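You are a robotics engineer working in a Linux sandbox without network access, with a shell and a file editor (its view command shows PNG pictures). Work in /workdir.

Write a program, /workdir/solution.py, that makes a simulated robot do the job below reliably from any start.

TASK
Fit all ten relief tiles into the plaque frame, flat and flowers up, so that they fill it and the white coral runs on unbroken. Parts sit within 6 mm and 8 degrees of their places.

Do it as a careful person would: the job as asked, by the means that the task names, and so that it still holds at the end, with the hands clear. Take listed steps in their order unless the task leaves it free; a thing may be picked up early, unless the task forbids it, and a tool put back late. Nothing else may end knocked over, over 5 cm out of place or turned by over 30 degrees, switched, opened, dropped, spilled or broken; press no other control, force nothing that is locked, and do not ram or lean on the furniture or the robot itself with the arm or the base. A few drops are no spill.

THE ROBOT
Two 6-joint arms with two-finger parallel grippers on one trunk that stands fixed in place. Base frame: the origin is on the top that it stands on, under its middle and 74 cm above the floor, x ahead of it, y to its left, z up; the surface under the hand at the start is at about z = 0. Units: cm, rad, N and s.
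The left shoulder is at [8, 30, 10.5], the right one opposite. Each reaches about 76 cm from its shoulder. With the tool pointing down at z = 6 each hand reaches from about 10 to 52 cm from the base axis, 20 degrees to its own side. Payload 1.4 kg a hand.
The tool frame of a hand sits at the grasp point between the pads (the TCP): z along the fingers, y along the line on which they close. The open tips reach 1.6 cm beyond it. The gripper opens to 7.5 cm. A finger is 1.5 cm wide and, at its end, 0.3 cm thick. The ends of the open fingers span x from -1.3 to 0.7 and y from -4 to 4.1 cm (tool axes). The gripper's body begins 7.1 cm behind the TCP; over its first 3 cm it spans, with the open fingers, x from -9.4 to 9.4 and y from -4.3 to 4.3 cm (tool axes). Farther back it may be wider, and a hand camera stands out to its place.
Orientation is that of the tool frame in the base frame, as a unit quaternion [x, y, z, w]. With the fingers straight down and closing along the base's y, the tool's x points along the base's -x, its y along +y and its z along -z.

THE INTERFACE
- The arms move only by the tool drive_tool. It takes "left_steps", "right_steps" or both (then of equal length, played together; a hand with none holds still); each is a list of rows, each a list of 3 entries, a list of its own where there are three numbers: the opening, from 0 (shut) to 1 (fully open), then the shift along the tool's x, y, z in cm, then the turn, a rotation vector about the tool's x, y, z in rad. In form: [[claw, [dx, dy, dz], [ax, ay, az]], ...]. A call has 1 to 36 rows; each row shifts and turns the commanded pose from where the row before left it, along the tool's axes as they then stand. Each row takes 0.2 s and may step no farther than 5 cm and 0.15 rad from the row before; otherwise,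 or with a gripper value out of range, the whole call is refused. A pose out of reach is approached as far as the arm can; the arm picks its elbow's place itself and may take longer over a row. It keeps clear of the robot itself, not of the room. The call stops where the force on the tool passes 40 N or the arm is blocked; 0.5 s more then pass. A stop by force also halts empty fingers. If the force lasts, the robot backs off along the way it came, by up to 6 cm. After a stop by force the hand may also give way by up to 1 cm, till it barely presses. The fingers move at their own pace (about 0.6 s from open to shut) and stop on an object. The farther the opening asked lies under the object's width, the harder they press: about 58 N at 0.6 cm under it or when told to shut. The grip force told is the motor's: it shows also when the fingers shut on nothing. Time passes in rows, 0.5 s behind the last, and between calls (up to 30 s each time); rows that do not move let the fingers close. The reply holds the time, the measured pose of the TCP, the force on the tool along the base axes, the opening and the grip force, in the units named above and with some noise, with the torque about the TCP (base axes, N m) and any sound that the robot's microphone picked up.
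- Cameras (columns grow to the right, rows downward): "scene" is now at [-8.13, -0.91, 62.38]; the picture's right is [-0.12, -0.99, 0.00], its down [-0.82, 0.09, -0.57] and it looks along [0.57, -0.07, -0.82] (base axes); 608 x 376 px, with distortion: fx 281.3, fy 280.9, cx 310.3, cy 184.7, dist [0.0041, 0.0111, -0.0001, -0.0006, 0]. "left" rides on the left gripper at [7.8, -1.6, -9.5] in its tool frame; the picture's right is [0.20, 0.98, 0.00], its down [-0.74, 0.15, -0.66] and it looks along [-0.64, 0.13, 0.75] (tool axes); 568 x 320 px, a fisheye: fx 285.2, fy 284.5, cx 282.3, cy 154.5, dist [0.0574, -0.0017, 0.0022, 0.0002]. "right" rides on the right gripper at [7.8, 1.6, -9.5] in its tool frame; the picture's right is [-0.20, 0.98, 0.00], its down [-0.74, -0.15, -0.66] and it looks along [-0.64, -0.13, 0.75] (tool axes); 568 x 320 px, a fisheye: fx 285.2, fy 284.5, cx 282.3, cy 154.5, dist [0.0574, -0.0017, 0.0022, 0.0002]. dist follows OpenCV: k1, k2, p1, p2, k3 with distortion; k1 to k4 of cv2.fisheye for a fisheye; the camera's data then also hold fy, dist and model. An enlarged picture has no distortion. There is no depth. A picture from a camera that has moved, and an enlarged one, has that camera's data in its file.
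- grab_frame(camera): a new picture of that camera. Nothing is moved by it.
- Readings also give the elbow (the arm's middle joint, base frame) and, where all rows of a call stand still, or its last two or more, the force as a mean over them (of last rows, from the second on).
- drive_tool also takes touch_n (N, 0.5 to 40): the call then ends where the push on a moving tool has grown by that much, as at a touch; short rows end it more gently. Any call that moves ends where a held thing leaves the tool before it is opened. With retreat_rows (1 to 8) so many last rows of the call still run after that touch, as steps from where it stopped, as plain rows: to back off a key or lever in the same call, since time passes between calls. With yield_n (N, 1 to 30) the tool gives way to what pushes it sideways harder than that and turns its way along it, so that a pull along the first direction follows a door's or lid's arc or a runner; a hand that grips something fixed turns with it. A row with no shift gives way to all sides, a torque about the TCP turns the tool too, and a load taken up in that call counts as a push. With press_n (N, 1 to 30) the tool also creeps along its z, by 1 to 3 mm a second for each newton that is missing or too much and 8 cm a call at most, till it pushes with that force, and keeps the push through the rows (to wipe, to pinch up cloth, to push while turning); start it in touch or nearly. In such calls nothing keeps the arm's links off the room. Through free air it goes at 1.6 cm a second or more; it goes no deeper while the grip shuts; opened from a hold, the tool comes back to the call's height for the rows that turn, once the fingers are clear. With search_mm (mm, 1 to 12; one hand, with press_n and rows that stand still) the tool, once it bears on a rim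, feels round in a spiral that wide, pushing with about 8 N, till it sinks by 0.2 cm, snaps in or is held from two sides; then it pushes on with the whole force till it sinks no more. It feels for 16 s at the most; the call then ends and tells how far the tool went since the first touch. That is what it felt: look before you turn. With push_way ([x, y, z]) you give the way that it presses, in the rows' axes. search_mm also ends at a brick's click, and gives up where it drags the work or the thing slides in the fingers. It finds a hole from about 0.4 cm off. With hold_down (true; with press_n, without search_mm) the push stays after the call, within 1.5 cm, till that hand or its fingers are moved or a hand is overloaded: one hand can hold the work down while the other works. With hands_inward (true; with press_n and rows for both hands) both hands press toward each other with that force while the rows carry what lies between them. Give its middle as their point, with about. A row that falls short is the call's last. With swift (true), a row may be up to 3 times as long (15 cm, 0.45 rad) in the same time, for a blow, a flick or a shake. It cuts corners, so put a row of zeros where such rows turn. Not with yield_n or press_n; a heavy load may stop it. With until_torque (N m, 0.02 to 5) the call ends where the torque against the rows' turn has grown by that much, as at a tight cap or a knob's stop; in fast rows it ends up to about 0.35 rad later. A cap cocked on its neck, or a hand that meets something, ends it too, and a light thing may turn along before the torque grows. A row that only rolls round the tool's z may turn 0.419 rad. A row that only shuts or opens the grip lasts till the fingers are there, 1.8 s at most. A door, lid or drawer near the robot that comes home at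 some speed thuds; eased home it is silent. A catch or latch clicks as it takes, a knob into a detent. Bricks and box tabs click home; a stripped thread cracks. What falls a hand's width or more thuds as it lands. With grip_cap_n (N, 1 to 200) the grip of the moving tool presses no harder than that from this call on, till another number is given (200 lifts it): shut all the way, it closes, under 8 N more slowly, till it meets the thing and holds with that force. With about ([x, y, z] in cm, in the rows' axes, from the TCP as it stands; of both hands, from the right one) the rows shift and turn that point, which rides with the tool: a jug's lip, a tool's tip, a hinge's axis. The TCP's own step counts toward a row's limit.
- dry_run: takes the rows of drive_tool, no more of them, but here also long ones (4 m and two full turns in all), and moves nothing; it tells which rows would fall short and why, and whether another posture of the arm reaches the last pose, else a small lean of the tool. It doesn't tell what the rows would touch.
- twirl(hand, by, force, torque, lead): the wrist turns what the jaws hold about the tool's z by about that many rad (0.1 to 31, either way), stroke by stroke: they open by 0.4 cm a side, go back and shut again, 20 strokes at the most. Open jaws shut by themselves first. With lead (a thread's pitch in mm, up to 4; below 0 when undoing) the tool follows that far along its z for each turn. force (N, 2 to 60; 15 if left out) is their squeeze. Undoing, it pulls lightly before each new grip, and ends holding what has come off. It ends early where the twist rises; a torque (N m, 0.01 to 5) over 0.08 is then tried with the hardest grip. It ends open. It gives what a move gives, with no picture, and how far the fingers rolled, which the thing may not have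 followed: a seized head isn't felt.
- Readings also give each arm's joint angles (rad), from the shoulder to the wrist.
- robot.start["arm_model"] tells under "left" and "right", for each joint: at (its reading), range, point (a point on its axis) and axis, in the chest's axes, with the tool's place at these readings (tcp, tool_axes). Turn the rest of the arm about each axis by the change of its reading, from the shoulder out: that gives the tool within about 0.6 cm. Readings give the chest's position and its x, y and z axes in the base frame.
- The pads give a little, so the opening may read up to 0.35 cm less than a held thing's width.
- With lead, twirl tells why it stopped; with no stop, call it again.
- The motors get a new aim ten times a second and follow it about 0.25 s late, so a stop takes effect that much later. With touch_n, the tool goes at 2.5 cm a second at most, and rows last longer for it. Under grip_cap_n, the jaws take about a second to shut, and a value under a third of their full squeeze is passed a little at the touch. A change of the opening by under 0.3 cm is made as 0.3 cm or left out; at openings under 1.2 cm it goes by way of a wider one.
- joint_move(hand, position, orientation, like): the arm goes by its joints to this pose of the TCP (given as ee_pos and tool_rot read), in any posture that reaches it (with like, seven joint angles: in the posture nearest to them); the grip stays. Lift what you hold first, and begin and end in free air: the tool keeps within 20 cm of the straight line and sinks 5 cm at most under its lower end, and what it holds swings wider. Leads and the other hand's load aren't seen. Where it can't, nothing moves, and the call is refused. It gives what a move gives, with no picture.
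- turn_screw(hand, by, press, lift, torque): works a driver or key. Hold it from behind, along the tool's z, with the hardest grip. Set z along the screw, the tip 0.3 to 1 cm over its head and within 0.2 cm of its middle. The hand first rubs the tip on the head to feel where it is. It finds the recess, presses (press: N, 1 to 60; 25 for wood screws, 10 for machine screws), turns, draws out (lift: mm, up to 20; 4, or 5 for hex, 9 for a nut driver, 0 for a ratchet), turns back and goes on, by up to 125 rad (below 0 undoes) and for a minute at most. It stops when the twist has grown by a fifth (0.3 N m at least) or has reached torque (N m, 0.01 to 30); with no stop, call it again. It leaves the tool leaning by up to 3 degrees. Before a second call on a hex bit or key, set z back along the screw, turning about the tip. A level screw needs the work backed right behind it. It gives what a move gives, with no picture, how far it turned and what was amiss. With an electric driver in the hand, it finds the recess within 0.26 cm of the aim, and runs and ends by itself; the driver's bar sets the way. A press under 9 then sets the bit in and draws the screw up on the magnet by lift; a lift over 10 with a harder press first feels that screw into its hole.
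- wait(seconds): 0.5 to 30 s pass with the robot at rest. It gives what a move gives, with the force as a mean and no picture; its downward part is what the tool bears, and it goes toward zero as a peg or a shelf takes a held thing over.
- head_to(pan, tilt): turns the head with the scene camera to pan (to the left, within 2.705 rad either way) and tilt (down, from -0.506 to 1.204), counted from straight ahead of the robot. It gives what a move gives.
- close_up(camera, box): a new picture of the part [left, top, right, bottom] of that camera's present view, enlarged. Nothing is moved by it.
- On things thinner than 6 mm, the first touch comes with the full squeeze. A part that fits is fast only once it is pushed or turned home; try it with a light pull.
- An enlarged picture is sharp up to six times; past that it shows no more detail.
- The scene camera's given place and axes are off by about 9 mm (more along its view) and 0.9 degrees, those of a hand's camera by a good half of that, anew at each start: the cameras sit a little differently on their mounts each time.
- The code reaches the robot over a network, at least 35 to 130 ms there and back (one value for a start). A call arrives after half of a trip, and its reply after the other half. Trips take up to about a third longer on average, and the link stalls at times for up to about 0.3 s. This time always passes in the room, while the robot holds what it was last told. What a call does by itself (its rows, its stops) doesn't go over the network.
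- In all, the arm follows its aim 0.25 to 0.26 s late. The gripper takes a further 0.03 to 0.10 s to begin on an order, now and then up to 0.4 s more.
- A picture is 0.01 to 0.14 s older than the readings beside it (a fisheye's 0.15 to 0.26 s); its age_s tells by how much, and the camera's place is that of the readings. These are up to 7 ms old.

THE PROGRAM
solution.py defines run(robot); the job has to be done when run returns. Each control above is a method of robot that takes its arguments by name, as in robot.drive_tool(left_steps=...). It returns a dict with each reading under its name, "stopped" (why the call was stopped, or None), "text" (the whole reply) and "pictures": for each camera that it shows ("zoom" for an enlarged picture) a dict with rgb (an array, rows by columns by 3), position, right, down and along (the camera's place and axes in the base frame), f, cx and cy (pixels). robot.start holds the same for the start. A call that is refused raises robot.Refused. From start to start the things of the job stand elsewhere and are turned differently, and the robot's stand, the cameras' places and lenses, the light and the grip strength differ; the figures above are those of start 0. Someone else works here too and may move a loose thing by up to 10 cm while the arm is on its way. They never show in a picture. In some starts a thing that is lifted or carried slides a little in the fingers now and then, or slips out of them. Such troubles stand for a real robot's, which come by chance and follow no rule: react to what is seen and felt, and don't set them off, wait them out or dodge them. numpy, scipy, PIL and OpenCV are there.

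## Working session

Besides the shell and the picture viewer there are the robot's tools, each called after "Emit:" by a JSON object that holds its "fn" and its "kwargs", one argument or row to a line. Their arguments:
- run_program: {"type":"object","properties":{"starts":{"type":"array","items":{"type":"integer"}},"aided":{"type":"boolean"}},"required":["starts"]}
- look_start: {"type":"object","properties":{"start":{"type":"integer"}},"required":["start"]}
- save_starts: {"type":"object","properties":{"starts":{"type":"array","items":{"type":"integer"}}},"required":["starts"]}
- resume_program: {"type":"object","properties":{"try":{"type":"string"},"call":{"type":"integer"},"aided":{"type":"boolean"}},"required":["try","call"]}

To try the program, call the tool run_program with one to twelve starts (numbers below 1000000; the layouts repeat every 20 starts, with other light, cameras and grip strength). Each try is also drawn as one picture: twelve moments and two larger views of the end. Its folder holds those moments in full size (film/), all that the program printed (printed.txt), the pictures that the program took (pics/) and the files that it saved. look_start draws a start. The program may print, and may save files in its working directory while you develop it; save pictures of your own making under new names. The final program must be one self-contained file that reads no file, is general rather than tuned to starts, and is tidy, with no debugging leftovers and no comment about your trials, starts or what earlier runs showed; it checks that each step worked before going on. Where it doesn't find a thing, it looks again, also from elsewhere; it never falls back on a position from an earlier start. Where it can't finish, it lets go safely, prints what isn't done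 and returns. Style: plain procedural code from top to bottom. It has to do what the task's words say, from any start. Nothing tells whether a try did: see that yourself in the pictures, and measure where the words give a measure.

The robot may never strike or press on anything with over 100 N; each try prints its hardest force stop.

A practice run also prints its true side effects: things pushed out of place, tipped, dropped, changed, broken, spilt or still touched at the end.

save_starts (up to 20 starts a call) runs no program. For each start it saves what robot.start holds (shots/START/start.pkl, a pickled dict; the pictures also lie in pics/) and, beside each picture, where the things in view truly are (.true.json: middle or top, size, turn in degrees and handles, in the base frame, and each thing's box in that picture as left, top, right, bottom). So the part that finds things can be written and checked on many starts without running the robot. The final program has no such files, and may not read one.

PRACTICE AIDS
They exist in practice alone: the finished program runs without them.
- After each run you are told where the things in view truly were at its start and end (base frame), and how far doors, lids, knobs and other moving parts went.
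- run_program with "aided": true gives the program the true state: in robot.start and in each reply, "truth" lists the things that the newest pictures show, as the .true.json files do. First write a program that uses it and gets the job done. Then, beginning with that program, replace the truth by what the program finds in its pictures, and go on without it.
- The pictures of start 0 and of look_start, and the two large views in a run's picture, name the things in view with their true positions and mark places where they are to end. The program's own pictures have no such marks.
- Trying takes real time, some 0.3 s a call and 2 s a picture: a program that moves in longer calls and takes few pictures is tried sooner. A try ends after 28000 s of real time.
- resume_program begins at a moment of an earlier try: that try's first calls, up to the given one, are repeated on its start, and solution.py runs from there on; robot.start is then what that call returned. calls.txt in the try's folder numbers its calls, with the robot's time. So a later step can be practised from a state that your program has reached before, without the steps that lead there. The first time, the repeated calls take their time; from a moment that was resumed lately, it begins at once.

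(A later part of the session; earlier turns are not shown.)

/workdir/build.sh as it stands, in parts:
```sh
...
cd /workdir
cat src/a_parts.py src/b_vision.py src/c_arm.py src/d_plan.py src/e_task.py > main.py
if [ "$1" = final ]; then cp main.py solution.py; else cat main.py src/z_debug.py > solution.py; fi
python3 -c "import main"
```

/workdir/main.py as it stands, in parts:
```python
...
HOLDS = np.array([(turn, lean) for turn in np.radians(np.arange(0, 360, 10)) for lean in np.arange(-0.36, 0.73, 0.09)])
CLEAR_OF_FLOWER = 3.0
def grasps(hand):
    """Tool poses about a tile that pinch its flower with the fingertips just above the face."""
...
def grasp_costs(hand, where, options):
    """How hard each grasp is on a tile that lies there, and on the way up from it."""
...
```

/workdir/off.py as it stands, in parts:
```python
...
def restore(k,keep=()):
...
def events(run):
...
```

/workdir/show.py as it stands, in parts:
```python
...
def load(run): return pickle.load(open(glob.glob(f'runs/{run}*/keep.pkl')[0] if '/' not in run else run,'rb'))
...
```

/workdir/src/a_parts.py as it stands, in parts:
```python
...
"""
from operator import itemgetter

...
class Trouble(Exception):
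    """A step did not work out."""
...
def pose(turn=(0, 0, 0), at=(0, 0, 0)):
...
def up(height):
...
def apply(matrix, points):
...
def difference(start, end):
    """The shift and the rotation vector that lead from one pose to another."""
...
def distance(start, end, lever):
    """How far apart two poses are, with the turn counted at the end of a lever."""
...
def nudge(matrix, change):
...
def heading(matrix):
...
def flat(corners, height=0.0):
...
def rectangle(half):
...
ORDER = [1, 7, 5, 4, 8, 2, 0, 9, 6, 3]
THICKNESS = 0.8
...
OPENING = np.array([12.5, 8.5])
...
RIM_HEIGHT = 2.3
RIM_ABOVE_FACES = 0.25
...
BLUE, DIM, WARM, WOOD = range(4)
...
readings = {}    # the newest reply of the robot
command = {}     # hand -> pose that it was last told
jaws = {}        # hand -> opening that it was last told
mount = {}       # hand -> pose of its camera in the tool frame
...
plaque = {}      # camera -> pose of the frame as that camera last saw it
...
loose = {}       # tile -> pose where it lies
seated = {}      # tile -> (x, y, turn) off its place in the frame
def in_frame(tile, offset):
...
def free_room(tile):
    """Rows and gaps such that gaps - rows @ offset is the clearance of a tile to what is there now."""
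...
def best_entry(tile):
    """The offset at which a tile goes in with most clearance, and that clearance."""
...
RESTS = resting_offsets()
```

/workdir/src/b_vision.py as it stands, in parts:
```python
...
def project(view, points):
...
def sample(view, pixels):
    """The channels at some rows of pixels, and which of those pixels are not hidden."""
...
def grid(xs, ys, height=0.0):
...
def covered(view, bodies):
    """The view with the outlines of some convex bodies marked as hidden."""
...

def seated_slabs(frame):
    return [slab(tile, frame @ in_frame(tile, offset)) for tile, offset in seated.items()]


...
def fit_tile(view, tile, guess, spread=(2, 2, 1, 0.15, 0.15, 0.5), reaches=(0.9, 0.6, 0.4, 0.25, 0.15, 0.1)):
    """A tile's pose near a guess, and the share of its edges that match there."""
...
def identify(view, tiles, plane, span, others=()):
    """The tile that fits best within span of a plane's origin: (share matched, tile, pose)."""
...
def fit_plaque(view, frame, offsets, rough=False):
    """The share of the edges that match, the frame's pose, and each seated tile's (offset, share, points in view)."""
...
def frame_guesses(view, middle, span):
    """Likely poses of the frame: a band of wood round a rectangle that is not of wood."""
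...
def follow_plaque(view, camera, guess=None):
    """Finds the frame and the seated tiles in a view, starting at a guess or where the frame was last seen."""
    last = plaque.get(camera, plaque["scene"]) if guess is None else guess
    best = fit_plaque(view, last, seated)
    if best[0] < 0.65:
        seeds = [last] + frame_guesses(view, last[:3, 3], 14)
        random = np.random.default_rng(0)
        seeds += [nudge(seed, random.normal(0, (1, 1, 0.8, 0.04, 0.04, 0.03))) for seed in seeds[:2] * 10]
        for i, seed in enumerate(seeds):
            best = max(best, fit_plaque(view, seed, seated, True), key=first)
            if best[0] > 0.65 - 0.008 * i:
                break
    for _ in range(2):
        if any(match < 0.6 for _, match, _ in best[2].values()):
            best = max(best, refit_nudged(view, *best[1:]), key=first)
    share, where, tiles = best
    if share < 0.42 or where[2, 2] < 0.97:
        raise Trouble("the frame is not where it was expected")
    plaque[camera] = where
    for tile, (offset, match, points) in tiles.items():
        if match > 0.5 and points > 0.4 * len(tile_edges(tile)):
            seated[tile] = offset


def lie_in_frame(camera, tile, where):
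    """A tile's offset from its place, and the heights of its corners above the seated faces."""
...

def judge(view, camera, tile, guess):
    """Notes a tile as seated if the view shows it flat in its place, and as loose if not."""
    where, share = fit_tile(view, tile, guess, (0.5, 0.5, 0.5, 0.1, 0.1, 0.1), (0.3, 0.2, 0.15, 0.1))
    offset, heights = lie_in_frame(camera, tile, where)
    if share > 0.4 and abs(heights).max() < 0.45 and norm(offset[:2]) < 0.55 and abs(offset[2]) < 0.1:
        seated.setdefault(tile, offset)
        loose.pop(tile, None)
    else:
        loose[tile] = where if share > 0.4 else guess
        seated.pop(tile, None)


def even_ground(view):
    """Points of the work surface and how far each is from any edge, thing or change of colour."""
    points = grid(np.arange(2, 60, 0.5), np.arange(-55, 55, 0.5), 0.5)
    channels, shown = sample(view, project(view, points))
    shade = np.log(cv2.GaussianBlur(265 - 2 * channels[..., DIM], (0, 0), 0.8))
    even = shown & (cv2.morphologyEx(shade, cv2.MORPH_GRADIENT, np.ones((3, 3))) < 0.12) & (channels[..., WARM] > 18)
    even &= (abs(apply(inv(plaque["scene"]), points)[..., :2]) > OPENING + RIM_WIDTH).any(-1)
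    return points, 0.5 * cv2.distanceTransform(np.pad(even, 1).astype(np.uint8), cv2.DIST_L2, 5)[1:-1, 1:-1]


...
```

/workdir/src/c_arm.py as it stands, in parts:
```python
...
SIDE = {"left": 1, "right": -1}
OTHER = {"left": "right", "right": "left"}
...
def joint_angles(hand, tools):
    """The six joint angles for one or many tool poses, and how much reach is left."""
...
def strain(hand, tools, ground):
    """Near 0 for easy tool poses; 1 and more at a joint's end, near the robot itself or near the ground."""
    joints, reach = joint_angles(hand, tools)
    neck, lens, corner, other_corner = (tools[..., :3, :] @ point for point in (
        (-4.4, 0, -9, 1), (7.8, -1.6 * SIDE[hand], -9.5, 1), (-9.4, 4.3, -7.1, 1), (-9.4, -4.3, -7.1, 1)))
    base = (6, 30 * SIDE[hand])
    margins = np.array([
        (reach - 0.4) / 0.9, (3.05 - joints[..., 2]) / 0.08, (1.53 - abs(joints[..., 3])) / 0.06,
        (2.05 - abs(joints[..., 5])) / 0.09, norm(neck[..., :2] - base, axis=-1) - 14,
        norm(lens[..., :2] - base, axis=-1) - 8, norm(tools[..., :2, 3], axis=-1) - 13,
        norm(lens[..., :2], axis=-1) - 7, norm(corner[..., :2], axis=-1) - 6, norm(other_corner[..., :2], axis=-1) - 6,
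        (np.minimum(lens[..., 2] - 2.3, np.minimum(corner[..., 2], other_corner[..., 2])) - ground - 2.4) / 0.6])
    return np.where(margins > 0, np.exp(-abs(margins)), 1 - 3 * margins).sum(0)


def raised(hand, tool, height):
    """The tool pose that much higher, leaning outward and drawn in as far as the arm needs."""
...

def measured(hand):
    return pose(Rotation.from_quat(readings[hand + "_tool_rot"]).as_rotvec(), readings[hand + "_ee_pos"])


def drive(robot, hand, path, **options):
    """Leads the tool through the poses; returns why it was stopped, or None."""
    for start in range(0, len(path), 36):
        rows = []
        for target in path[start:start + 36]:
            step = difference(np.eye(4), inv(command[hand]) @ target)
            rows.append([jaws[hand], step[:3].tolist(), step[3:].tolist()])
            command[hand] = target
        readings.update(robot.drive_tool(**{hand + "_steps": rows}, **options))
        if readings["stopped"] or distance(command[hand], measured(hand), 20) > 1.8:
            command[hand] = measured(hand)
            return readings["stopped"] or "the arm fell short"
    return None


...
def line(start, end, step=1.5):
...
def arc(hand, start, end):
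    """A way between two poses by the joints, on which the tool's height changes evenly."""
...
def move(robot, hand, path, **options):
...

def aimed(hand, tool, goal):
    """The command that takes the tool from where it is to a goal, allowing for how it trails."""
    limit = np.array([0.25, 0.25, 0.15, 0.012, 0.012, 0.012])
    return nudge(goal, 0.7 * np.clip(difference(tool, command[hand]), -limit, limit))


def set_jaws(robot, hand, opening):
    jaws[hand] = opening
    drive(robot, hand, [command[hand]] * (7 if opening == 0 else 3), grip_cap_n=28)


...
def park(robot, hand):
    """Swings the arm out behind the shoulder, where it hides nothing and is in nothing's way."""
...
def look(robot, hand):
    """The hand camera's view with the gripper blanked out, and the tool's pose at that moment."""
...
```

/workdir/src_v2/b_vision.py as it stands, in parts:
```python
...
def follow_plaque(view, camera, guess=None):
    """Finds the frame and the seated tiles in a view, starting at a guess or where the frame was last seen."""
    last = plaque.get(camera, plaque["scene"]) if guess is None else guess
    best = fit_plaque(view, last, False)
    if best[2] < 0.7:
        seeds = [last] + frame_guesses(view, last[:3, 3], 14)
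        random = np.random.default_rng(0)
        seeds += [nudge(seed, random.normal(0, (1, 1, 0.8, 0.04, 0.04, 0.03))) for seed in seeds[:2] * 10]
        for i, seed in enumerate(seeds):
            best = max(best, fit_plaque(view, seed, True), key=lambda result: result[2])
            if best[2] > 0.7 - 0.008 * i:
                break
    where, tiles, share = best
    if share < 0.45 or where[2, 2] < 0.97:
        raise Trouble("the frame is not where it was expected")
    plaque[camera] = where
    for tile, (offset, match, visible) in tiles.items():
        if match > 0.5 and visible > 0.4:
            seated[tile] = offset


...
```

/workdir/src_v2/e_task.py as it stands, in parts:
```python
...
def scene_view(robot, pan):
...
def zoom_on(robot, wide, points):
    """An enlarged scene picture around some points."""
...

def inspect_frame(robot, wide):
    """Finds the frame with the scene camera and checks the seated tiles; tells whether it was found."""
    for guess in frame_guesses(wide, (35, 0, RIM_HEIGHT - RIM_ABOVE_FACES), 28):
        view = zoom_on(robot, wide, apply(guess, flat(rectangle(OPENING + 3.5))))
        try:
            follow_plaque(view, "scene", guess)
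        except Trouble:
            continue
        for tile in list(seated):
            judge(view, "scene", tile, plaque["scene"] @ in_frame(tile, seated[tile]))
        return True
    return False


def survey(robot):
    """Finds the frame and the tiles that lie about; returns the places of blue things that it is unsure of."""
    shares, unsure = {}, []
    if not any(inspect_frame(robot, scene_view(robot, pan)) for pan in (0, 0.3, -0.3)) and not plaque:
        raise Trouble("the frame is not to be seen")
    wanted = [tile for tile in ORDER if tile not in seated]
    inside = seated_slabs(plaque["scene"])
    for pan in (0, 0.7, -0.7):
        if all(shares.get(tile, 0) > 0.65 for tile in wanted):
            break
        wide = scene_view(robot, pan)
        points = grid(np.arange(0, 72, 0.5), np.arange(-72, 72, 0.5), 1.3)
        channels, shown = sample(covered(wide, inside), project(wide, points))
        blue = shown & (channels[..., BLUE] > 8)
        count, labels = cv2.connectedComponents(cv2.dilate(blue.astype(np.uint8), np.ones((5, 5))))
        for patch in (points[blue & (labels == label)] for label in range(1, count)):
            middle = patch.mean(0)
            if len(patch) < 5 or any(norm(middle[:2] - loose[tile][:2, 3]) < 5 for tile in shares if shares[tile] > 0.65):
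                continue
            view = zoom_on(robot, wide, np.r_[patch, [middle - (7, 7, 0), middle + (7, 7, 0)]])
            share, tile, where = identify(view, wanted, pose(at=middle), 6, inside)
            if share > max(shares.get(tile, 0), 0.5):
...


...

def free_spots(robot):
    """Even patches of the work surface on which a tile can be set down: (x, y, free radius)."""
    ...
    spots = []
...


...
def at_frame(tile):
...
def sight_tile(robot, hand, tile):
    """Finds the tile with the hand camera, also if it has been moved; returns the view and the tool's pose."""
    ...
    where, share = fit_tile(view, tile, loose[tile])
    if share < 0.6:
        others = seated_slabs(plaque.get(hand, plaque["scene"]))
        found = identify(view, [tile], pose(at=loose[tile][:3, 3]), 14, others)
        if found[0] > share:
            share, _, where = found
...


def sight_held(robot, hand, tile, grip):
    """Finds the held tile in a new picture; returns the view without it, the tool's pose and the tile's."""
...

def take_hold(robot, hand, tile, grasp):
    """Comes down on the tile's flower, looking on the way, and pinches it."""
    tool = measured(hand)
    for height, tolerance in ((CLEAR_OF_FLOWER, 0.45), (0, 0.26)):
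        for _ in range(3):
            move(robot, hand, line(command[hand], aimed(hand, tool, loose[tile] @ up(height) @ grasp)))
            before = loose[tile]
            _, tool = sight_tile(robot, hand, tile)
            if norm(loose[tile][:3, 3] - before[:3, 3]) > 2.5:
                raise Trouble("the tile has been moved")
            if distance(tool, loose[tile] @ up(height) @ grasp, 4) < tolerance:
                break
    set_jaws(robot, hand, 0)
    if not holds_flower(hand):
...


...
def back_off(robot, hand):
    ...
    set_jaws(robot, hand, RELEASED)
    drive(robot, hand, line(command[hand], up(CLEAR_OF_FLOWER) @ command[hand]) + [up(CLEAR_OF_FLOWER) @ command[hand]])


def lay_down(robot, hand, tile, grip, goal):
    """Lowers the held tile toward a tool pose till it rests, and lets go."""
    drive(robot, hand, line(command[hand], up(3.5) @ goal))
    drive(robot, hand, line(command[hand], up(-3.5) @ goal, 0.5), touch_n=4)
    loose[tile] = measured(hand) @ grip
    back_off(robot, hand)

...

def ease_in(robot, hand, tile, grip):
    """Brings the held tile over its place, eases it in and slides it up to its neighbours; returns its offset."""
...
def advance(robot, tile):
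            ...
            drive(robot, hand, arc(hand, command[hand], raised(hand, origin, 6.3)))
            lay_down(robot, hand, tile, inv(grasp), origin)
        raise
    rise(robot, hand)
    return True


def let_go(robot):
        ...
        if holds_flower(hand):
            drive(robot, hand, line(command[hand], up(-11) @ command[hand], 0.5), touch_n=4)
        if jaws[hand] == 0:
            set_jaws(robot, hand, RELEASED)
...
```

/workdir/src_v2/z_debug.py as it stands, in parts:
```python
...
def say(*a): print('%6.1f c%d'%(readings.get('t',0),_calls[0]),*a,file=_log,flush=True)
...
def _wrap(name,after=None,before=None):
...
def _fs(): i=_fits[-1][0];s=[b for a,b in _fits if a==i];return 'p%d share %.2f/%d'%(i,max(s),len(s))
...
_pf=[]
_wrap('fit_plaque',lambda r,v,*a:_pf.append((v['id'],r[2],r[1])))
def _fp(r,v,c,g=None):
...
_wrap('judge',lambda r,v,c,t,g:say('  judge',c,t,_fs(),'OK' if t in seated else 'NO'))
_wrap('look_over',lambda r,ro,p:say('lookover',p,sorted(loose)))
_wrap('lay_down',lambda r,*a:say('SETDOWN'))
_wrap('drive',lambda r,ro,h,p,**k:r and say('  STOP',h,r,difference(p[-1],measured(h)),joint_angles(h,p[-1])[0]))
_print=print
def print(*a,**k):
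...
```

```bash
cd /workdir && awk '$1>600 && $1<750' runs/010_start2/log.txt | grep -v -E "scene|lie " | cut -c1-230; python3 - <<'E'
from off import *
K=load('010_start2')
for k in K:
    st=pickle.loads(k['state']);t=st['readings']['t']
    if 600<t<640 or 660<t<760:
        restore(k);h='left'
        print(k['id'],t,difference(measured(h),command[h])*[1,1,1,57,57,57],joint_angles(h,command[h])[0],np.array(readings['left_joint angles']),joint_angles(h,command[h])[1].round(2))
E
```

```text
 605.0 c550   identify p183 [46.   60.48] 0.92 3 [  49.1    57.93    1.49   23.64 -144.53]
 605.0 c550   sight 3 p183 share 0.92/17 [  49.1    57.93    1.49   23.64 -144.53] in tips [ 2.84 -3.48  8.45] F [-1.5, -0.8, -0.4] 28
 605.0 c550 choose 3 ['left'] 150 cost 3.72 left lean 36 q [ 0.62  0.98  0.7   1.22 -0.1   0.07] [ 27.5 -12.5   1.3   0.   90. ] tile [  49.1    57.93    1.49   23.64 -144.53]
 607.6 c553   sight 3 p184 share 0.93/1 [  48.16   57.61    0.43   25.71 -143.85] in tips [ 2.5  -0.06  4.5 ] F [1.8, 1.7, -0.2] 32
 609.0 c556   identify p185 [48.16 57.61] 0.89 3 [  48.9    58.65    1.49   23.58 -143.01]
 609.0 c556   sight 3 p185 share 0.90/17 [  48.9    58.65    1.49   23.58 -143.01] in tips [ 0.01 -0.21  2.68] F [-2.9, -1.7, -1.1] 32
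 610.1 c559   sight 3 p186 share 0.91/1 [  48.81   58.54    1.35   23.98 -143.09] in tips [ 0.2  -0.23  2.82] F [0.3, -0.6, -1.1] 32
 611.9 c560   STOP left the arm fell short [-1.63 -0.76 -0.2   0.    0.02 -0.02] [ 0.64  1.02  0.63  1.25 -0.1   0.09]
 611.9 c560 PRINT Tile 3: the arm fell short.
 614.1 c561 choose 3 ['left', 'right'] 0 cost 26.31 left lean 36 q [ 0.73  1.25  0.24  1.56 -0.5  -0.63] None tile [  48.81   58.54    1.35   23.98 -143.09]
 620.3 c565 choose 3 ['left', 'right'] 150 cost 4.70 left lean 36 q [ 0.63  1.01  0.66  1.24 -0.09  0.08] [ 27.5 -12.5   1.3   0.   90. ] tile [  48.81   58.54    1.35   23.98 -143.09]
 629.5 c568   sight 3 p188 share 0.94/1 [  49.09   58.07    1.39   22.82 -142.39] in tips [3.63 0.51 7.33] F [0.4, -0.5, -0.2] 32
 629.5 c568 choose 3 ['left'] 150 cost 2.82 left lean 36 q [ 0.62  0.95  0.76  1.17 -0.08  0.1 ] [ 27.5 -12.5   1.3   0.   90. ] tile [  49.09   58.07    1.39   22.82 -142.39]
 632.1 c571   sight 3 p189 share 0.94/1 [  48.52   58.02    0.82   23.77 -141.61] in tips [2.52 0.63 3.59] F [0.6, -0.3, 1.3] 32
 633.3 c574   sight 3 p190 share 0.93/1 [  48.61   58.49    1.18   22.8  -141.04] in tips [1.44 0.5  2.76] F [-1.2, -1.5, 0.2] 32
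 634.5 c577   sight 3 p191 share 0.92/1 [  48.8    58.6     1.4    22.74 -141.17] in tips [ 1.21 -0.05  2.59] F [3.5, 1.9, -0.4] 32
 636.1 c580   identify p192 [48.8 58.6] 0.94 3 [  49.38   58.88    2.24    6.74 -139.56]
 636.1 c580   sight 3 p192 share 0.94/17 [  49.38   58.88    2.24    6.74 -139.56] in tips [-0.76 -0.15  0.38] F [-6.5, -2.9, 4.6] 32
 638.4 c583   identify p193 [49.38 58.88] 0.10 3 [ 63.58  63.72   0.99  16.98 127.04]
 638.4 c583 PRINT Tile 3: the tile is not where it was seen.
 647.0 c593   identify p197 [28.61 15.32] 0.84 0 [ 23.58  14.03   2.83   0.8  -89.46]
 647.0 c594   identify p198 [48.26 63.84] 0.84 3 [  46.4    61.64    3.03   20.1  -140.3 ]
 647.0 c598   identify p200 [33.42  5.27] 0.83 9 [ 31.54  11.95   2.02   1.14 -89.2 ]
 647.0 c602   identify p202 [35.28 31.28] 0.46 2 [  38.86   30.96    0.16   11.3  -140.88]
 647.0 c602 survey [0, 2, 3, 9] [1, 4, 5, 6, 7, 8] [array([33.42,  5.27,  1.3 ]), array([35.28, 31.28,  1.3 ])] [ 28.6   18.23   3.2    0.48 -89.45]
 647.0 c602 choose 3 ['left', 'right'] 0 cost 25.54 left lean 36 q [ 0.78  1.21  0.24  1.56 -0.44 -0.67] None tile [  46.4    61.64    3.03   20.1  -140.3 ]
 647.0 c605 choose 3 ['left', 'right'] 150 cost 2.74 left lean 36 q [ 0.68  0.91  0.79  1.17 -0.04  0.04] [ 27.5 -12.5   1.3   0.   90. ] tile [  46.4    61.64    3.03   20.1  -140.3 ]
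 670.9 c608   identify p204 [46.4  61.64] 0.89 3 [  49.23   58.13    1.59   22.18 -142.1 ]
 670.9 c608   sight 3 p204 share 0.89/17 [  49.23   58.13    1.59   22.18 -142.1 ] in tips [ 4.6  -3.84  8.56] F [-0.4, 0.7, -1.3] 32
 670.9 c608 choose 3 ['left'] 150 cost 2.79 left lean 36 q [ 0.62  0.95  0.77  1.16 -0.08  0.11] [ 27.5 -12.5   1.3   0.   90. ] tile [  49.23   58.13    1.59   22.18 -142.1 ]
 674.0 c611   sight 3 p205 share 0.93/1 [  48.61   58.09    0.85   23.56 -141.28] in tips [2.25 0.5  3.42] F [3.8, 3.5, 0.2] 32
 675.0 c614   sight 3 p206 share 0.93/1 [  49.03   58.42    1.41   22.51 -141.22] in tips [1.45 0.43 2.94] F [2.8, 2.0, -0.1] 32
 676.2 c617   sight 3 p207 share 0.94/1 [  48.84   58.59    1.38   22.57 -141.03] in tips [2.01 0.59 3.33] F [1.0, 0.9, 0.5] 32
 678.0 c620   sight 3 p208 share 0.65/1 [  49.51   59.22    1.71   20.3  -140.91] in tips [-0.35  0.32  0.88] F [-6.6, -3.6, -1.6] 32
 679.2 c623   sight 3 p209 share 0.86/1 [  49.18   58.91    1.35   20.82 -141.17] in tips [0.99 0.49 1.32] F [-5.4, -3.4, -0.9] 32
 680.4 c626   sight 3 p210 share 0.82/1 [  49.1    58.9     1.27   21.04 -141.25] in tips [0.64 0.44 1.03] F [2.7, 3.2, 0.6] 32
 686.0 c630   held 3 p211 share 0.91/2 moved [ 0.66  0.03  0.68 -0.08  2.1   1.65] gap 2.7 26.0 F [3.2, 1.6, -1.4]
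 693.0 c631   STOP left the arm fell short [-0.43  0.13 -2.06  0.04 -0.03 -0.  ] [-1.    0.35  1.56  0.64 -0.34 -0.44]
 703.1 c635   STOP left stopped in row 3 (left hand): the force on the tool changed by as much as was asked; the commanded pose now lies on the row's line, as far along as the tool got [ 0.41 -0.45  6.32 -0.02 -0.   -0.01] [ 0.63 
 705.8 c637 SETDOWN
 705.8 c637 PRINT Tile 3: the arm fell short.
 705.8 c637 choose 3 ['left', 'right'] 0 cost 27.13 left lean 36 q [ 0.73  1.2   0.24  1.56 -0.5  -0.59] None tile [  49.4    58.57    4.05   22.1  -141.43]
 712.3 c638   STOP left the arm fell short [ 0.01 -0.19 -1.81  0.   -0.01  0.  ] [ 2.3   0.55  1.15  1.25 -0.   -0.  ]
 712.3 c641 choose 3 ['left', 'right'] 150 cost 6.88 left lean 36 q [ 0.65  1.    0.58  1.29 -0.2  -0.05] [ 30.5 -12.    1.3   0.   90. ] tile [  49.4    58.57    4.05   22.1  -141.43]
 721.5 c644   identify p213 [49.4  58.57] 0.94 3 [  50.12   58.4     1.27   15.67 -157.69]
 721.5 c644   sight 3 p213 share 0.94/17 [  50.12   58.4     1.27   15.67 -157.69] in tips [4.63 0.91 9.32] F [3.1, 2.5, 1.6] 32
 721.5 c644 choose 3 ['left'] 150 cost 2.18 left lean 36 q [ 0.59  0.84  0.98  0.95 -0.05  0.01] [ 30.5 -12.    1.3   0.   90. ] tile [  50.12   58.4     1.27   15.67 -157.69]
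 724.6 c647   sight 3 p214 share 0.95/1 [  49.89   59.      1.01   15.95 -157.01] in tips [1.68 0.9  2.96] F [-5.5, -3.0, -1.4] 36
 725.8 c650   sight 3 p215 share 0.94/1 [  49.76   59.18    1.04   15.95 -156.74] in tips [1.56 0.43 2.7 ] F [-4.0, -4.4, -1.4] 36
 727.0 c653   sight 3 p216 share 0.94/1 [  49.73   59.26    1.05   15.98 -156.71] in tips [1.52 0.38 2.7 ] F [-4.9, -4.4, -1.1] 36
 728.8 c656   sight 3 p217 share 0.75/1 [  49.76   59.5     0.96   16.21 -156.36] in tips [-0.38  0.3   0.48] F [3.5, 1.7, 3.7] 36
 730.0 c659   sight 3 p218 share 0.79/1 [  49.77   59.52    0.99   16.05 -156.69] in tips [-0.25  0.22  0.38] F [-3.2, -0.9, 0.6] 36
 731.2 c662   sight 3 p219 share 0.78/1 [  49.76   59.53    0.99   15.98 -156.5 ] in tips [-0.25  0.23  0.38] F [-2.6, -2.3, -0.2] 36
 736.9 c666   held 3 p220 share 0.88/1 moved [-0.2   0.01 -0.16  0.51 -0.15  1.3 ] gap 2.68 24.5 F [4.2, 3.4, 0.9]
 743.7 c669   held 3 p221 share 0.51/40 moved [ 0.01  0.03  0.01 -0.41  0.18 -0.36] gap 2.68 24.0 F [2.1, -2.9, -0.1]
 748.4 c671   STOP left stopped in row 11 (left hand): the force on the tool changed by as much as was asked; the commanded pose now lies on the row's line, as far along as the tool got [-0.55  0.07  4.46  0.01  0.02  0.01] [-0.97
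183 605.0 [-0.05 -0.11 -0.27 -0.09  0.11  0.1 ] [ 0.67  0.72  0.88  1.14 -0.05  0.01] [-0.68  0.72  0.    0.86  1.15  1.52  0.01] 2.61
184 607.6 [ 0.79 -0.13 -0.81 -1.53  0.53  0.2 ] [ 0.63  1.17  0.24  1.5  -0.1   0.07] [-0.63  1.11  0.    0.32  1.46  1.48  0.05] -0.66
185 609.0 [ 0.85 -0.14 -0.58 -1.59  0.82  0.29] [ 0.63  1.19  0.24  1.52 -0.1   0.07] [-0.64  1.09  0.    0.4   1.43  1.48  0.06] -0.77
186 610.1 [ 1.41  0.74  0.45 -0.25 -0.52  1.02] [ 0.64  1.17  0.24  1.5  -0.09  0.08] [-0.64  1.09  0.    0.4   1.43  1.48  0.06] -1.29
187 620.3 [-0.14  0.18  0.65  0.08  0.76 -0.19] [ 2.3   0.55  1.15  1.25 -0.   -0.  ] [-2.3   0.55  0.    1.18  1.23  1.56  0.  ] 5.25
188 629.5 [-0.   -0.01 -0.11  0.13  0.53 -0.28] [ 0.63  0.74  0.88  1.09 -0.09  0.08] [-0.64  0.73  0.    0.89  1.09  1.48  0.09] 2.61
189 632.1 [-0.09 -0.03 -0.43 -0.43  1.76 -0.19] [ 0.63  1.17  0.24  1.48 -0.08  0.09] [-0.63  1.13  0.    0.3   1.43  1.48  0.1 ] -0.39
190 633.3 [-0.17  0.08 -0.32 -0.38  1.63  0.15] [ 0.63  1.18  0.24  1.5  -0.08  0.1 ] [-0.64  1.15  0.    0.29  1.45  1.48  0.1 ] -0.36
191 634.5 [0.04 0.14 0.11 0.31 0.72 0.07] [ 0.64  1.17  0.24  1.49 -0.08  0.1 ] [-0.64  1.13  0.    0.32  1.44  1.48  0.1 ] -0.27
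192 636.1 [-0.04  0.05 -0.62 -0.58  1.44  0.  ] [ 0.63  0.98  0.71  1.2  -0.07  0.11] [-0.63  0.93  0.    0.78  1.16  1.49  0.11] 1.44
193 638.4 [-0.04  0.22  0.06  0.33  0.64  0.02] [ 0.62  0.6   1.43  0.55 -0.03  0.14] [-0.61  0.59  0.    1.45  0.53  1.53  0.14] 8.92
204 670.9 [ 0.19  0.15  0.07  0.32  0.85 -0.21] [ 0.68  0.67  0.94  1.05 -0.04  0.04] [-0.69  0.64  0.    0.99  1.02  1.52  0.04] 3.14
205 674.0 [ 0.2   0.17  0.1  -0.31  0.83 -0.11] [ 0.62  1.16  0.24  1.48 -0.07  0.1 ] [-0.62  1.1   0.    0.36  1.41  1.5   0.1 ] -0.53
206 675.0 [-0.23  0.31 -0.47 -1.46  1.71  0.73] [ 0.63  1.18  0.24  1.49 -0.08  0.1 ] [-0.62  1.1   0.    0.37  1.41  1.5   0.1 ] -0.62
207 676.2 [-0.35  0.31 -0.65 -1.51  1.72  0.56] [ 0.64  1.17  0.24  1.48 -0.08  0.11] [-0.63  1.1   0.    0.34  1.41  1.49  0.11] -0.5
208 678.0 [-0.64 -0.03 -0.74 -2.03  2.45  0.75] [ 0.64  0.97  0.74  1.19 -0.08  0.12] [-0.63  0.92  0.    0.81  1.11  1.49  0.11] 1.59
209 679.2 [-0.52  0.13 -0.87 -1.6   2.38  0.72] [ 0.63  0.95  0.76  1.14 -0.07  0.12] [-0.63  0.9   0.    0.84  1.07  1.5   0.11] 1.75
210 680.4 [-0.6   0.04 -0.77 -1.49  2.51  0.29] [ 0.63  0.94  0.79  1.13 -0.07  0.11] [-0.63  0.9   0.    0.85  1.07  1.49  0.12] 1.93
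211 686.0 [-0.05  0.3  -0.4  -1.17  1.65  0.49] [ 0.63  0.75  0.91  1.06 -0.07  0.11] [-0.63  0.7   0.    0.99  0.99  1.5   0.11] 2.86
212 712.3 [0. 0. 0. 0. 0. 0.] [ 2.31  0.54  1.24  1.18 -0.01 -0.  ] [-2.31  0.54  0.    1.24  1.18  1.56  0.  ] 6.27
213 721.5 [ 0.24  0.2   0.47  0.05 -0.72  0.01] [ 0.65  0.66  0.93  1.03 -0.2  -0.05] [-0.65  0.66  0.    0.96  1.02  1.38 -0.05] 3.01
214 724.6 [-0.01  0.21  0.28 -0.1  -0.13  0.46] [ 0.6   0.91  0.74  1.12 -0.06  0.  ] [-0.59  0.9   0.    0.77  1.1   1.52  0.  ] 1.63
215 725.8 [-0.03  0.25  0.25 -0.17 -0.05  0.47] [ 0.61  0.93  0.71  1.14 -0.05  0.01] [-0.61  0.92  0.    0.74  1.12  1.52  0.  ] 1.41
216 727.0 [-0.08  0.37  0.29 -0.1  -0.2   0.7 ] [ 0.62  0.93  0.71  1.15 -0.05  0.01] [-0.61  0.92  0.    0.74  1.12  1.52  0.  ] 1.4
217 728.8 [ 0.02  0.25  0.27 -0.02 -0.11  0.64] [ 0.62  0.86  0.96  0.97 -0.05  0.01] [-0.61  0.85  0.    0.98  0.96  1.52  0.  ] 3.27
218 730.0 [ 0.01  0.28  0.2   0.02 -0.01  0.65] [ 0.62  0.88  0.92  0.99 -0.05  0.01] [-0.61  0.87  0.    0.95  0.97  1.52  0.01] 2.98
219 731.2 [ 0.03  0.3   0.23  0.15 -0.06  0.41] [ 0.62  0.88  0.92  0.99 -0.05  0.01] [-0.61  0.87  0.    0.95  0.97  1.52  0.01] 2.99
220 736.9 [ 0.23  0.28  0.69  0.4  -0.77  0.15] [ 0.62  0.76  0.9   1.02 -0.05  0.01] [-0.61  0.76  0.    0.93  1.01  1.52  0.01] 2.8
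221 743.7 [ 0.43 -0.1   0.44 -0.82 -0.87 -0.05] [-0.97  0.39  1.54  0.62 -0.24 -0.33] [ 0.98  0.4   0.    1.55  0.63  1.33 -0.32] 10.59
222 751.3 [-0.25  0.14  0.2   0.29  0.46  0.28] [-0.98  0.4   1.62  0.54 -0.24 -0.32] [ 0.98  0.41  0.    1.63  0.52  1.32 -0.33] 11.87
```

```bash
cd /workdir && cat > lag.py <<'E'
from off import *
for run in sys.argv[1:]:
    K=load(run);L={'left':[],'right':[]};C={'left':[],'right':[]}
    for k in K:
        st=pickle.loads(k['state'])
        for n,v in st.items(): getattr(main,n).clear();getattr(main,n).update(v)
        if readings['t']>1080: break
        for h in L:
            if h in mount and norm(np.array(k['pic']['position'])-(measured(h)@mount[h])[:3,3])<.5:
                q,r=joint_angles(h,command[h])
                if r>1: L[h].append((q-joint_angles(h,measured(h))[0])*1000);C[h].append(difference(measured(h),command[h]))
    for h in L:
        print(run,h,len(L[h]),' '.join('%d/%d/%d/%d/%d'%tuple(x) for x in np.percentile(L[h],[0,10,50,90,100],axis=0).T),'| z',np.percentile(np.array(C[h])[:,2],[0,10,50,90,100]),'xy',np.percentile(norm(np.array(C[h])[:,:2],axis=1),[50,90,100]))
E
python3 lag.py 010_start1 010_start2 010_start3 010_start4 009_start1 009_start2 2>&1 | cut -c1-250
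```

```text
010_start1 left 139 -6/0/6/14/18 -8/-1/3/8/17 -34/-12/0/7/26 -16/-5/0/11/21 -9/-5/1/8/19 -16/-9/-2/3/11 | z [-0.52 -0.29 -0.05  0.16  0.47] xy [0.34 0.6  0.72]
010_start1 right 72 -17/-9/-4/3/8 -24/-15/-4/13/36 -68/-33/16/36/53 -36/-25/-9/15/36 -12/-6/2/12/18 -8/-3/2/12/17 | z [-0.65 -0.39 -0.1   0.28  0.45] xy [0.31 0.49 0.58]
010_start2 left 136 -7/-2/0/4/8 -11/-5/1/10/55 -84/-20/-2/6/21 -18/-6/4/18/76 -15/-7/0/6/26 -20/-9/0/6/22 | z [-0.87 -0.22  0.03  0.26  0.69] xy [0.16 0.36 0.64]
010_start2 right 59 -3/-1/2/4/5 -16/-7/0/6/8 -13/-1/10/22/30 -30/-21/-8/1/7 -12/-5/0/6/14 -11/-5/-1/3/12 | z [-0.62 -0.58 -0.2   0.1   0.22] xy [0.13 0.29 0.66]
010_start3 left 176 -8/-4/5/9/16 -17/-8/0/9/22 -31/-8/4/24/39 -37/-16/-1/7/17 -16/-6/0/4/11 -15/-10/-3/4/11 | z [-0.65 -0.37 -0.16  0.05  0.27] xy [0.34 0.45 0.55]
010_start3 right 68 -15/-5/0/3/7 -24/-15/-6/3/6 -15/-1/9/24/35 -23/-15/-4/3/11 -12/-4/0/5/13 -13/-8/-1/5/15 | z [-0.35 -0.25  0.02  0.2   0.45] xy [0.17 0.37 0.51]
010_start4 left 146 -20/-7/-1/4/7 -14/-6/0/6/13 -16/-7/2/18/28 -25/-14/-2/11/19 -21/-8/0/6/12 -12/-5/1/8/19 | z [-0.59 -0.36 -0.06  0.17  0.39] xy [0.19 0.35 0.51]
010_start4 right 48 -2/0/3/7/12 -13/-6/-1/4/10 -21/-6/1/9/17 -12/-8/1/8/14 -15/-9/-1/7/16 -12/-9/-2/5/13 | z [-0.2  -0.11  0.03  0.16  0.45] xy [0.21 0.35 0.41]
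009_start1 left 66 -6/0/11/13/15 -5/0/4/10/14 -16/-11/-4/2/7 -14/-9/-1/5/17 -6/-2/1/5/12 -15/-11/-5/0/7 | z [-0.27 -0.16 -0.03  0.09  0.2 ] xy [0.4  0.49 0.65]
009_start1 right 9 -5/-3/0/1/2 -12/-10/-2/3/5 -9/0/4/12/18 -18/-15/-3/0/8 -1/0/3/9/9 -4/-3/0/8/11 | z [-0.26 -0.22 -0.    0.13  0.16] xy [0.11 0.22 0.26]
009_start2 left 170 -8/-3/0/3/7 -15/-5/0/6/14 -23/-8/0/7/28 -21/-7/0/9/29 -15/-8/0/5/30 -12/-6/2/9/16 | z [-0.61 -0.22  0.01  0.22  0.66] xy [0.15 0.31 0.67]
009_start2 right 6 -2/-2/0/2/3 -6/-5/-2/1/2 -1/0/0/6/6 -5/-5/-2/1/3 0/0/3/4/4 -7/-6/0/4/5 | z [-0.15 -0.1  -0.03  0.18  0.19] xy [0.1  0.13 0.14]
```

```bash
cd /workdir && python3 - <<'E'
def sub(path,pairs):
    s=open(path).read()
    for a,b in pairs:
        if isinstance(a,tuple):
            i=s.index(a[0]);j=s.index(a[1],i) if a[1] else len(s);s=s[:i]+b+s[j:]
        else:
            assert s.count(a)==1,(a,s.count(a));s=s.replace(a,b)
    open(path,'w').write(s)
sub('src/b_vision.py',[("if share < 0.42 or","if share < 0.45 or"),
(('def judge','def even_ground'),'''def lies_home(view, camera, tile, guess):
    """Tells whether the view shows the tile flat in its place, and the pose at which it shows it."""
    where, share = fit_tile(view, tile, guess, (0.5, 0.5, 0.5, 0.1, 0.1, 0.1), (0.3, 0.2, 0.15, 0.1))
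    if share < 0.4:
        return False, guess
    # The distance to a tile is only known to about a hundredth.
    sight = where[:3, 3] - view["pose"][:3, 3]
    farther = np.clip(lie_in_frame(camera, tile, where)[1].mean() / -sight[2], -0.012, 0.012)
    offset, heights = lie_in_frame(camera, tile, pose(at=farther * sight) @ where)
    level = np.ptp(heights) < 0.5 and abs(heights.mean()) < 0.3
    return level and norm(offset[:2]) < 0.55 and abs(offset[2]) < 0.1, where


def judge(view, hand, tile, guess):
    """Notes a tile as seated if a hand's view shows it flat in its place, and as loose if not."""
    home, loose[tile] = lies_home(view, hand, tile, guess)
    if home:
        seated[tile] = lie_in_frame(hand, tile, loose.pop(tile))[0]
    else:
        seated.pop(tile, None)


''')])
sub('src/c_arm.py',[("(reach - 0.4) / 0.9","(reach - 0.6) / 0.9"),
("def measured(hand):",'''def drawn_up(tool, height):
    """The tool pose moved upward within the plane between its fingers."""
    across = tool[:3, 1]
    return pose(at=height * (np.array([0, 0, 1]) - across[2] * across)) @ tool


def measured(hand):'''),
("distance(command[hand], measured(hand), 20) > 1.8","distance(command[hand], measured(hand), 20) > 2.3"),
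(('def aimed','def set_jaws'),'''def steer(robot, hand, goal, tolerance):
    """Takes the tool to a goal in free air, correcting it by its readings; returns how it trails its command."""
    boost = np.array([0.06, 0.06, 0.06, 0.002, 0.002, 0.002])
    for attempt in range(6):
        error = difference(measured(hand), goal)
        if attempt and norm(error * (1, 1, 0.5, 4, 4, 4)) < tolerance:
            break
        aim = nudge(command[hand], error + np.clip(error, -boost, boost) * (attempt > 0))
        if joint_angles(hand, aim)[1] < 0.1:
            raise Trouble("the arm does not reach that far")
        move(robot, hand, line(command[hand], aim))
    return difference(measured(hand), command[hand])


def lower(robot, hand):
    """Lowers the tool till it stops twice at one height, as the joints' friction can feel like a touch."""
    before = np.inf
    for _ in range(6):
        start = command[hand]
        drive(robot, hand, line(start, up(-4) @ start, 0.5), touch_n=4)
        height = measured(hand)[2, 3]
        command[hand] = up(height - start[2, 3]) @ start
        if height > before - 0.3:
            break
        before = height


''')])
sub('src/e_task.py',[
(('def inspect_frame','def free_spots'),'''def look_down(robot, place):
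    """Looks down on a place with the hand that reaches it best; returns that hand and its view."""
    plane = pose(at=place)
    costs = {hand: grasp_costs(hand, up(8) @ plane, grasps(hand)) + (HOLDS[:, 1] - 0.2) ** 2 for hand in SIDE}
    hand = min(SIDE, key=lambda hand: costs[hand].min())
    park(robot, OTHER[hand])
    jaws[hand] = 1.0
    goal = up(9) @ plane @ grasps(hand)[costs[hand].argmin()]
    drive(robot, hand, arc(hand, command[hand], goal) + [goal] * 2)
    return hand, look(robot, hand)[0]


def find_frame(robot):
    """Finds the frame with the scene camera; returns an enlarged view of it."""
    for pan in (0, 0.3, -0.3):
        wide = scene_view(robot, pan)
        for guess in frame_guesses(wide, (35, 0, RIM_HEIGHT - RIM_ABOVE_FACES), 28):
            view = zoom_on(robot, wide, apply(guess, flat(rectangle(OPENING + 3.5))))
            with suppress(Trouble):
                follow_plaque(view, "scene", guess)
                return view
    raise Trouble("the frame is not to be seen")


def check_seated(robot):
    """Checks the seated tiles with the scene camera, and the doubtful ones again from close by."""
    overview = find_frame(robot)
    for tile in list(seated):
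        place = plaque["scene"] @ in_frame(tile, seated[tile])
        if not lies_home(overview, "scene", tile, place)[0]:
            hand, view = look_down(robot, place[:3, 3])
            follow_plaque(view, hand)
            judge(view, hand, tile, plaque[hand] @ in_frame(tile, seated[tile]))


def survey(robot):
    """Finds the tiles that lie about; returns the places of blue things that it is unsure of."""
    shares, unsure = {}, []
    wanted = [tile for tile in ORDER if tile not in seated]
    inside = seated_slabs(plaque["scene"])
    for pan in (0, 0.7, -0.7):
        if all(shares.get(tile, 0) > 0.65 for tile in wanted):
            break
        wide = scene_view(robot, pan)
        points = grid(np.arange(0, 72, 0.5), np.arange(-72, 72, 0.5), 1.3)
        channels, shown = sample(covered(wide, inside), project(wide, points))
        blue = shown & (channels[..., BLUE] > 8) & (norm(points, axis=-1) > 10)
        count, labels = cv2.connectedComponents(cv2.dilate(blue.astype(np.uint8), np.ones((5, 5))))
        for patch in (points[blue & (labels == label)] for label in range(1, count)):
            middle = patch.mean(0)
            if len(patch) < 5 or any(norm(middle[:2] - loose[tile][:2, 3]) < 5 for tile in shares if shares[tile] > 0.65):
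                continue
            view = zoom_on(robot, wide, np.r_[patch, [middle - (7, 7, 0), middle + (7, 7, 0)]])
            share, tile, where = identify(view, wanted, pose(at=middle), 6, inside)
            if share > max(shares.get(tile, 0), 0.5):
                shares[tile], loose[tile] = share, where
            unsure.append(middle)
    return [place for place in unsure if all(norm(place[:2] - loose[tile][:2, 3]) > 5 for tile in shares)]


def search(robot, tile):
    """Looks for a tile with the scene camera, and then all over the table with the hands' cameras."""
    sweep = [np.array([x, y, 1.3]) for x in (24, 46) for y in (-48, -24, 0, 24, 48)]
    for place in survey(robot) + sweep:
        if tile in loose:
            break
        hand, view = look_down(robot, place)
        wanted = [other for other in ORDER if other not in seated and other not in loose]
        share, found, where = identify(view, wanted, pose(at=place), 15, seated_slabs(plaque.get(hand, plaque["scene"])))
        if share > 0.55:
            loose[found] = where


'''),
('''    if share < 0.6:
        others =''','''    if share < 0.6:
        if at_frame(tile):
            follow_plaque(view, hand)
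        others ='''),
(('def take_hold','    set_jaws(robot, hand, 0)'),'''def take_hold(robot, hand, tile, grasp):
    """Comes down on the tile's flower, looking on the way, and pinches it."""
    for height, tolerance in ((CLEAR_OF_FLOWER, 0.45), (0, 0.26)):
        for _ in range(3):
            steer(robot, hand, drawn_up(loose[tile] @ grasp, height), 0.6 * tolerance)
            before = loose[tile]
            _, tool = sight_tile(robot, hand, tile)
            if norm(loose[tile][:3, 3] - before[:3, 3]) > 2.5:
                raise Trouble("the tile has been moved")
            if distance(tool, drawn_up(loose[tile] @ grasp, height), 4) < tolerance:
                break
'''),
('''    drive(robot, hand, line(command[hand], up(CLEAR_OF_FLOWER) @ command[hand]) + [up(CLEAR_OF_FLOWER) @ command[hand]])
''','''    clear = drawn_up(command[hand], CLEAR_OF_FLOWER)
    drive(robot, hand, line(command[hand], clear) + [clear])
'''),
('''up(3.5) @ goal))
    drive(robot, hand, line(command[hand], up(-3.5) @ goal, 0.5), touch_n=4)
''','''up(3) @ goal))
    lower(robot, hand)
'''),
('''            drive(robot, hand, line(command[hand], up(-11) @ command[hand], 0.5), touch_n=4)
''','''            lower(robot, hand)
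'''),
(('def ease_in','def seat'),'''def press_toward(robot, hand, goal, trail, wiggle):
    """Moves a tile that may be in touch across and then down toward a tool pose, circling as it sinks."""
    limit = np.array([0.25, 0.25, 0.15, 0.012, 0.012, 0.012])
    goal = nudge(goal, trail + np.clip(difference(measured(hand), command[hand]) - trail, -limit, limit))
    level = up(max(command[hand][2, 3] - goal[2, 3], 0)) @ goal
    path = line(command[hand], level)
    if wiggle:
        path += [nudge(goal, np.array([wiggle * np.cos(1.3 * i), wiggle * np.sin(1.3 * i), 0, 0, 0, 0])
                       + max(1 - i / 5, 0) * difference(goal, level)) for i in range(1, 10)]
    move(robot, hand, path + line(path[-1], goal))


def ease_in(robot, hand, tile, grip):
    """Brings the held tile over its place, eases it in and slides it up to its neighbours; returns its offset."""
    frame = plaque.get(hand, up(1) @ plaque["scene"])
    move(robot, hand, arc(hand, command[hand], raised(hand, frame @ in_frame(tile, 0) @ inv(grip), 5.3)))
    hover, trail, pushes, slides = THICKNESS + RIM_ABOVE_FACES + 0.3, np.zeros(6), 0, 0
    for _ in range(30):
        view, tool, where = sight_held(robot, hand, tile, grip)
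        grip = inv(tool) @ where
        follow_plaque(view, hand)
        offset, heights = lie_in_frame(hand, tile, where)
        entry, _ = best_entry(tile)
        rows, gaps = free_room(tile)
        astray = norm((offset - entry) * (1, 1, 4))
        inside = heights.max() < THICKNESS - 0.25
        goal = plaque[hand] @ in_frame(tile, RESTS[tile] if inside else entry) @ inv(grip)
        if strain(hand, goal, plaque[hand][2, 3]) > 2:
            raise Trouble("the place is out of reach with this grasp")
        if inside:
            if slides == 3 or heights.mean() < 0.2 and norm((offset - RESTS[tile]) * (1, 1, 4)) < 0.1:
                return offset
            press_toward(robot, hand, up(0.05) @ goal, trail, 0)
            slides += 1
        elif heights.min() > 3.8 or astray > 0.8 and heights.min() > hover - 0.4:
            steer(robot, hand, up(3) @ goal, 0.3)
        elif heights.min() < hover + 0.4 and (astray < 0.17 or min(gaps - rows @ offset) > 0.05) and pushes % 4 < 3:
            press_toward(robot, hand, up(min(heights.mean() - 0.5, 0.4)) @ goal, trail, 0.08 + 0.07 * (pushes % 4))
            pushes += 1
        else:
            if heights.min() < hover - 0.4:
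                move(robot, hand, line(command[hand], up(hover - heights.min()) @ command[hand]))
            trail = steer(robot, hand, up(hover) @ goal, 0.08)
            pushes += pushes % 4 == 3
    raise Trouble("the tile does not go in")


'''),
('''            lay_down(robot, hand, tile, inv(grasp), origin)
''','''            lay_down(robot, hand, tile, inv(grasp), origin)
        elif jaws[hand] == 0:
            fallen = measured(hand) @ inv(grasp)
            loose[tile] = pose((0, 0, heading(fallen)), (*fallen[:2, 3], 2))
'''),
('''        survey(robot)
        for _ in range(4):''','''        find_frame(robot)
        survey(robot)
        for _ in range(4):'''),
('''                break
            survey(robot)
''','''                break
            check_seated(robot)
'''),
])
sub('src/a_parts.py',[("from operator","from contextlib import suppress\nfrom operator")])
sub('src/z_debug.py',[
("_pf.append((v['id'],r[2],r[1]))","_pf.append((v['id'],r[0],r[2]))"),
("_wrap('look_over',lambda r,ro,p:say('lookover',p,sorted(loose)))","_wrap('look_down',lambda r,ro,p:say('lookdown',p,r[0],sorted(loose)))\n_wrap('lies_home',lambda r,v,c,t,g:say('  home',c,t,_fs(),r[0]))\n_c0=[0]\n_wrap('steer',lambda r,ro,h,g,t:say('    steer',_calls[0]-_c0[0],'err',difference(measured(h),g)*[1,1,1,57,57,57],'trail',r*[1,1,1,57,57,57]),lambda *a:_c0.__setitem__(0,_calls[0]))\n_wrap('press_toward',lambda r,ro,h,g,t,w:say('    press',w))"),
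("_wrap('drive',lambda r,ro,h,p,**k:r and say('  STOP',h,r,","_wrap('drive',lambda r,ro,h,p,**k:r and say('  STOP',h,r[:90],"),
])
E
./build.sh; python3 - <<'E'
from off import *
for run in ('010_start1','010_start2','010_start3','010_start4'):
    K=load(run);L=[]
    for w,l in events(run):
        if w and w[0]=='plaque' and w[2]=='scene' and float(l.split()[0])<1090:
            i=int(w[1][1:]);v=restore(K[i-1]);g=pickle.loads(K[min(i,len(K)-1)]['state'])['plaque']['scene']
            if not seated: continue
            follow_plaque(v,'scene',g);out=''
            for t in list(seated):
                ok,wh=lies_home(v,'scene',t,plaque['scene']@in_frame(t,seated[t]));o,h=lie_in_frame('scene',t,wh)
                out+=' %d:%s %.2f/%.2f/%.2f'%(t,'' if ok else 'NO',norm(seated[t][:2]),h.mean(),np.ptp(h))
            print(run,i,'%.2f'%fit_plaque(v,plaque['scene'],seated)[0],out)
E
```

```text
010_start1 230 0.70  1: 0.19/0.42/0.12 7: 0.19/-0.10/0.04 5: 0.17/0.12/0.20 4: 0.21/0.13/0.18 8: 0.27/-0.11/0.02 2: 0.25/-0.40/0.06 0: 0.28/-0.33/0.19 9: 0.07/-0.25/0.05 6: 0.13/0.19/0.10 3: 0.26/0.30/0.11
010_start2 172 0.70  1: 0.37/0.16/0.17 7: 0.25/-0.29/0.04 5: 0.18/-0.09/0.17 4: 0.20/-0.03/0.11 8: 0.37/-0.08/0.04 2: 0.23/-0.53/0.03 0: 0.13/-0.54/0.19 9: 0.38/-0.47/0.07 6: 0.13/-0.09/0.18
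010_start2 195 0.77  1: 0.36/0.09/0.10 7: 0.25/-0.27/0.12 5: 0.13/-0.12/0.27 4: 0.21/-0.09/0.11 8: 0.37/-0.17/0.06 6: 0.21/-0.20/0.11
010_start2 246 0.79  1: 0.35/0.29/0.11 7: 0.27/-0.26/0.13 5: 0.15/-0.14/0.22 4: 0.22/-0.09/0.10 8: 0.38/-0.19/0.09 6: 0.23/-0.05/0.01 3: 0.09/0.10/0.08
010_start3 265 0.76  1: 0.26/0.09/0.09 7: 0.10/-0.47/0.08 5: 0.12/-0.16/0.32 4: 0.19/-0.21/0.08 8: 0.30/-0.11/0.12 2: 0.10/-0.41/0.19 0: 0.08/-0.65/0.09 9: 0.29/-0.47/0.21 6: 0.25/0.30/0.15 3: 0.25/-0.09/0.14
010_start4 172 0.68  1: 0.33/0.14/0.09 7: 0.30/-0.24/0.08 5: 0.23/-0.03/0.23 4: 0.15/-0.07/0.03 8: 0.27/-0.06/0.12 2: 0.25/-0.65/0.16 0: 0.32/-0.42/0.13 9: 0.26/-0.45/0.16 6: 0.14/0.23/0.11
010_start4 207 0.78  1: 0.24/-0.04/0.04 7: 0.22/-0.46/0.13 5: 0.25/-0.05/0.33 4: 0.14/-0.28/0.04 8: 0.31/-0.16/0.07 6: 0.31/-0.05/0.10 3: 0.10/0.03/0.02
010_start4 230 0.76  1: 0.20/0.09/0.05 5: 0.15/0.07/0.29 4: 0.18/-0.09/0.05 8: 0.30/0.02/0.08 6: 0.35/0.07/0.06 3: 0.08/-0.10/0.02 7: 0.14/-0.25/0.14 2: 0.21/-0.51/0.33 0: 0.26/-0.19/0.14 9: 0.26/-0.29/0.08
```

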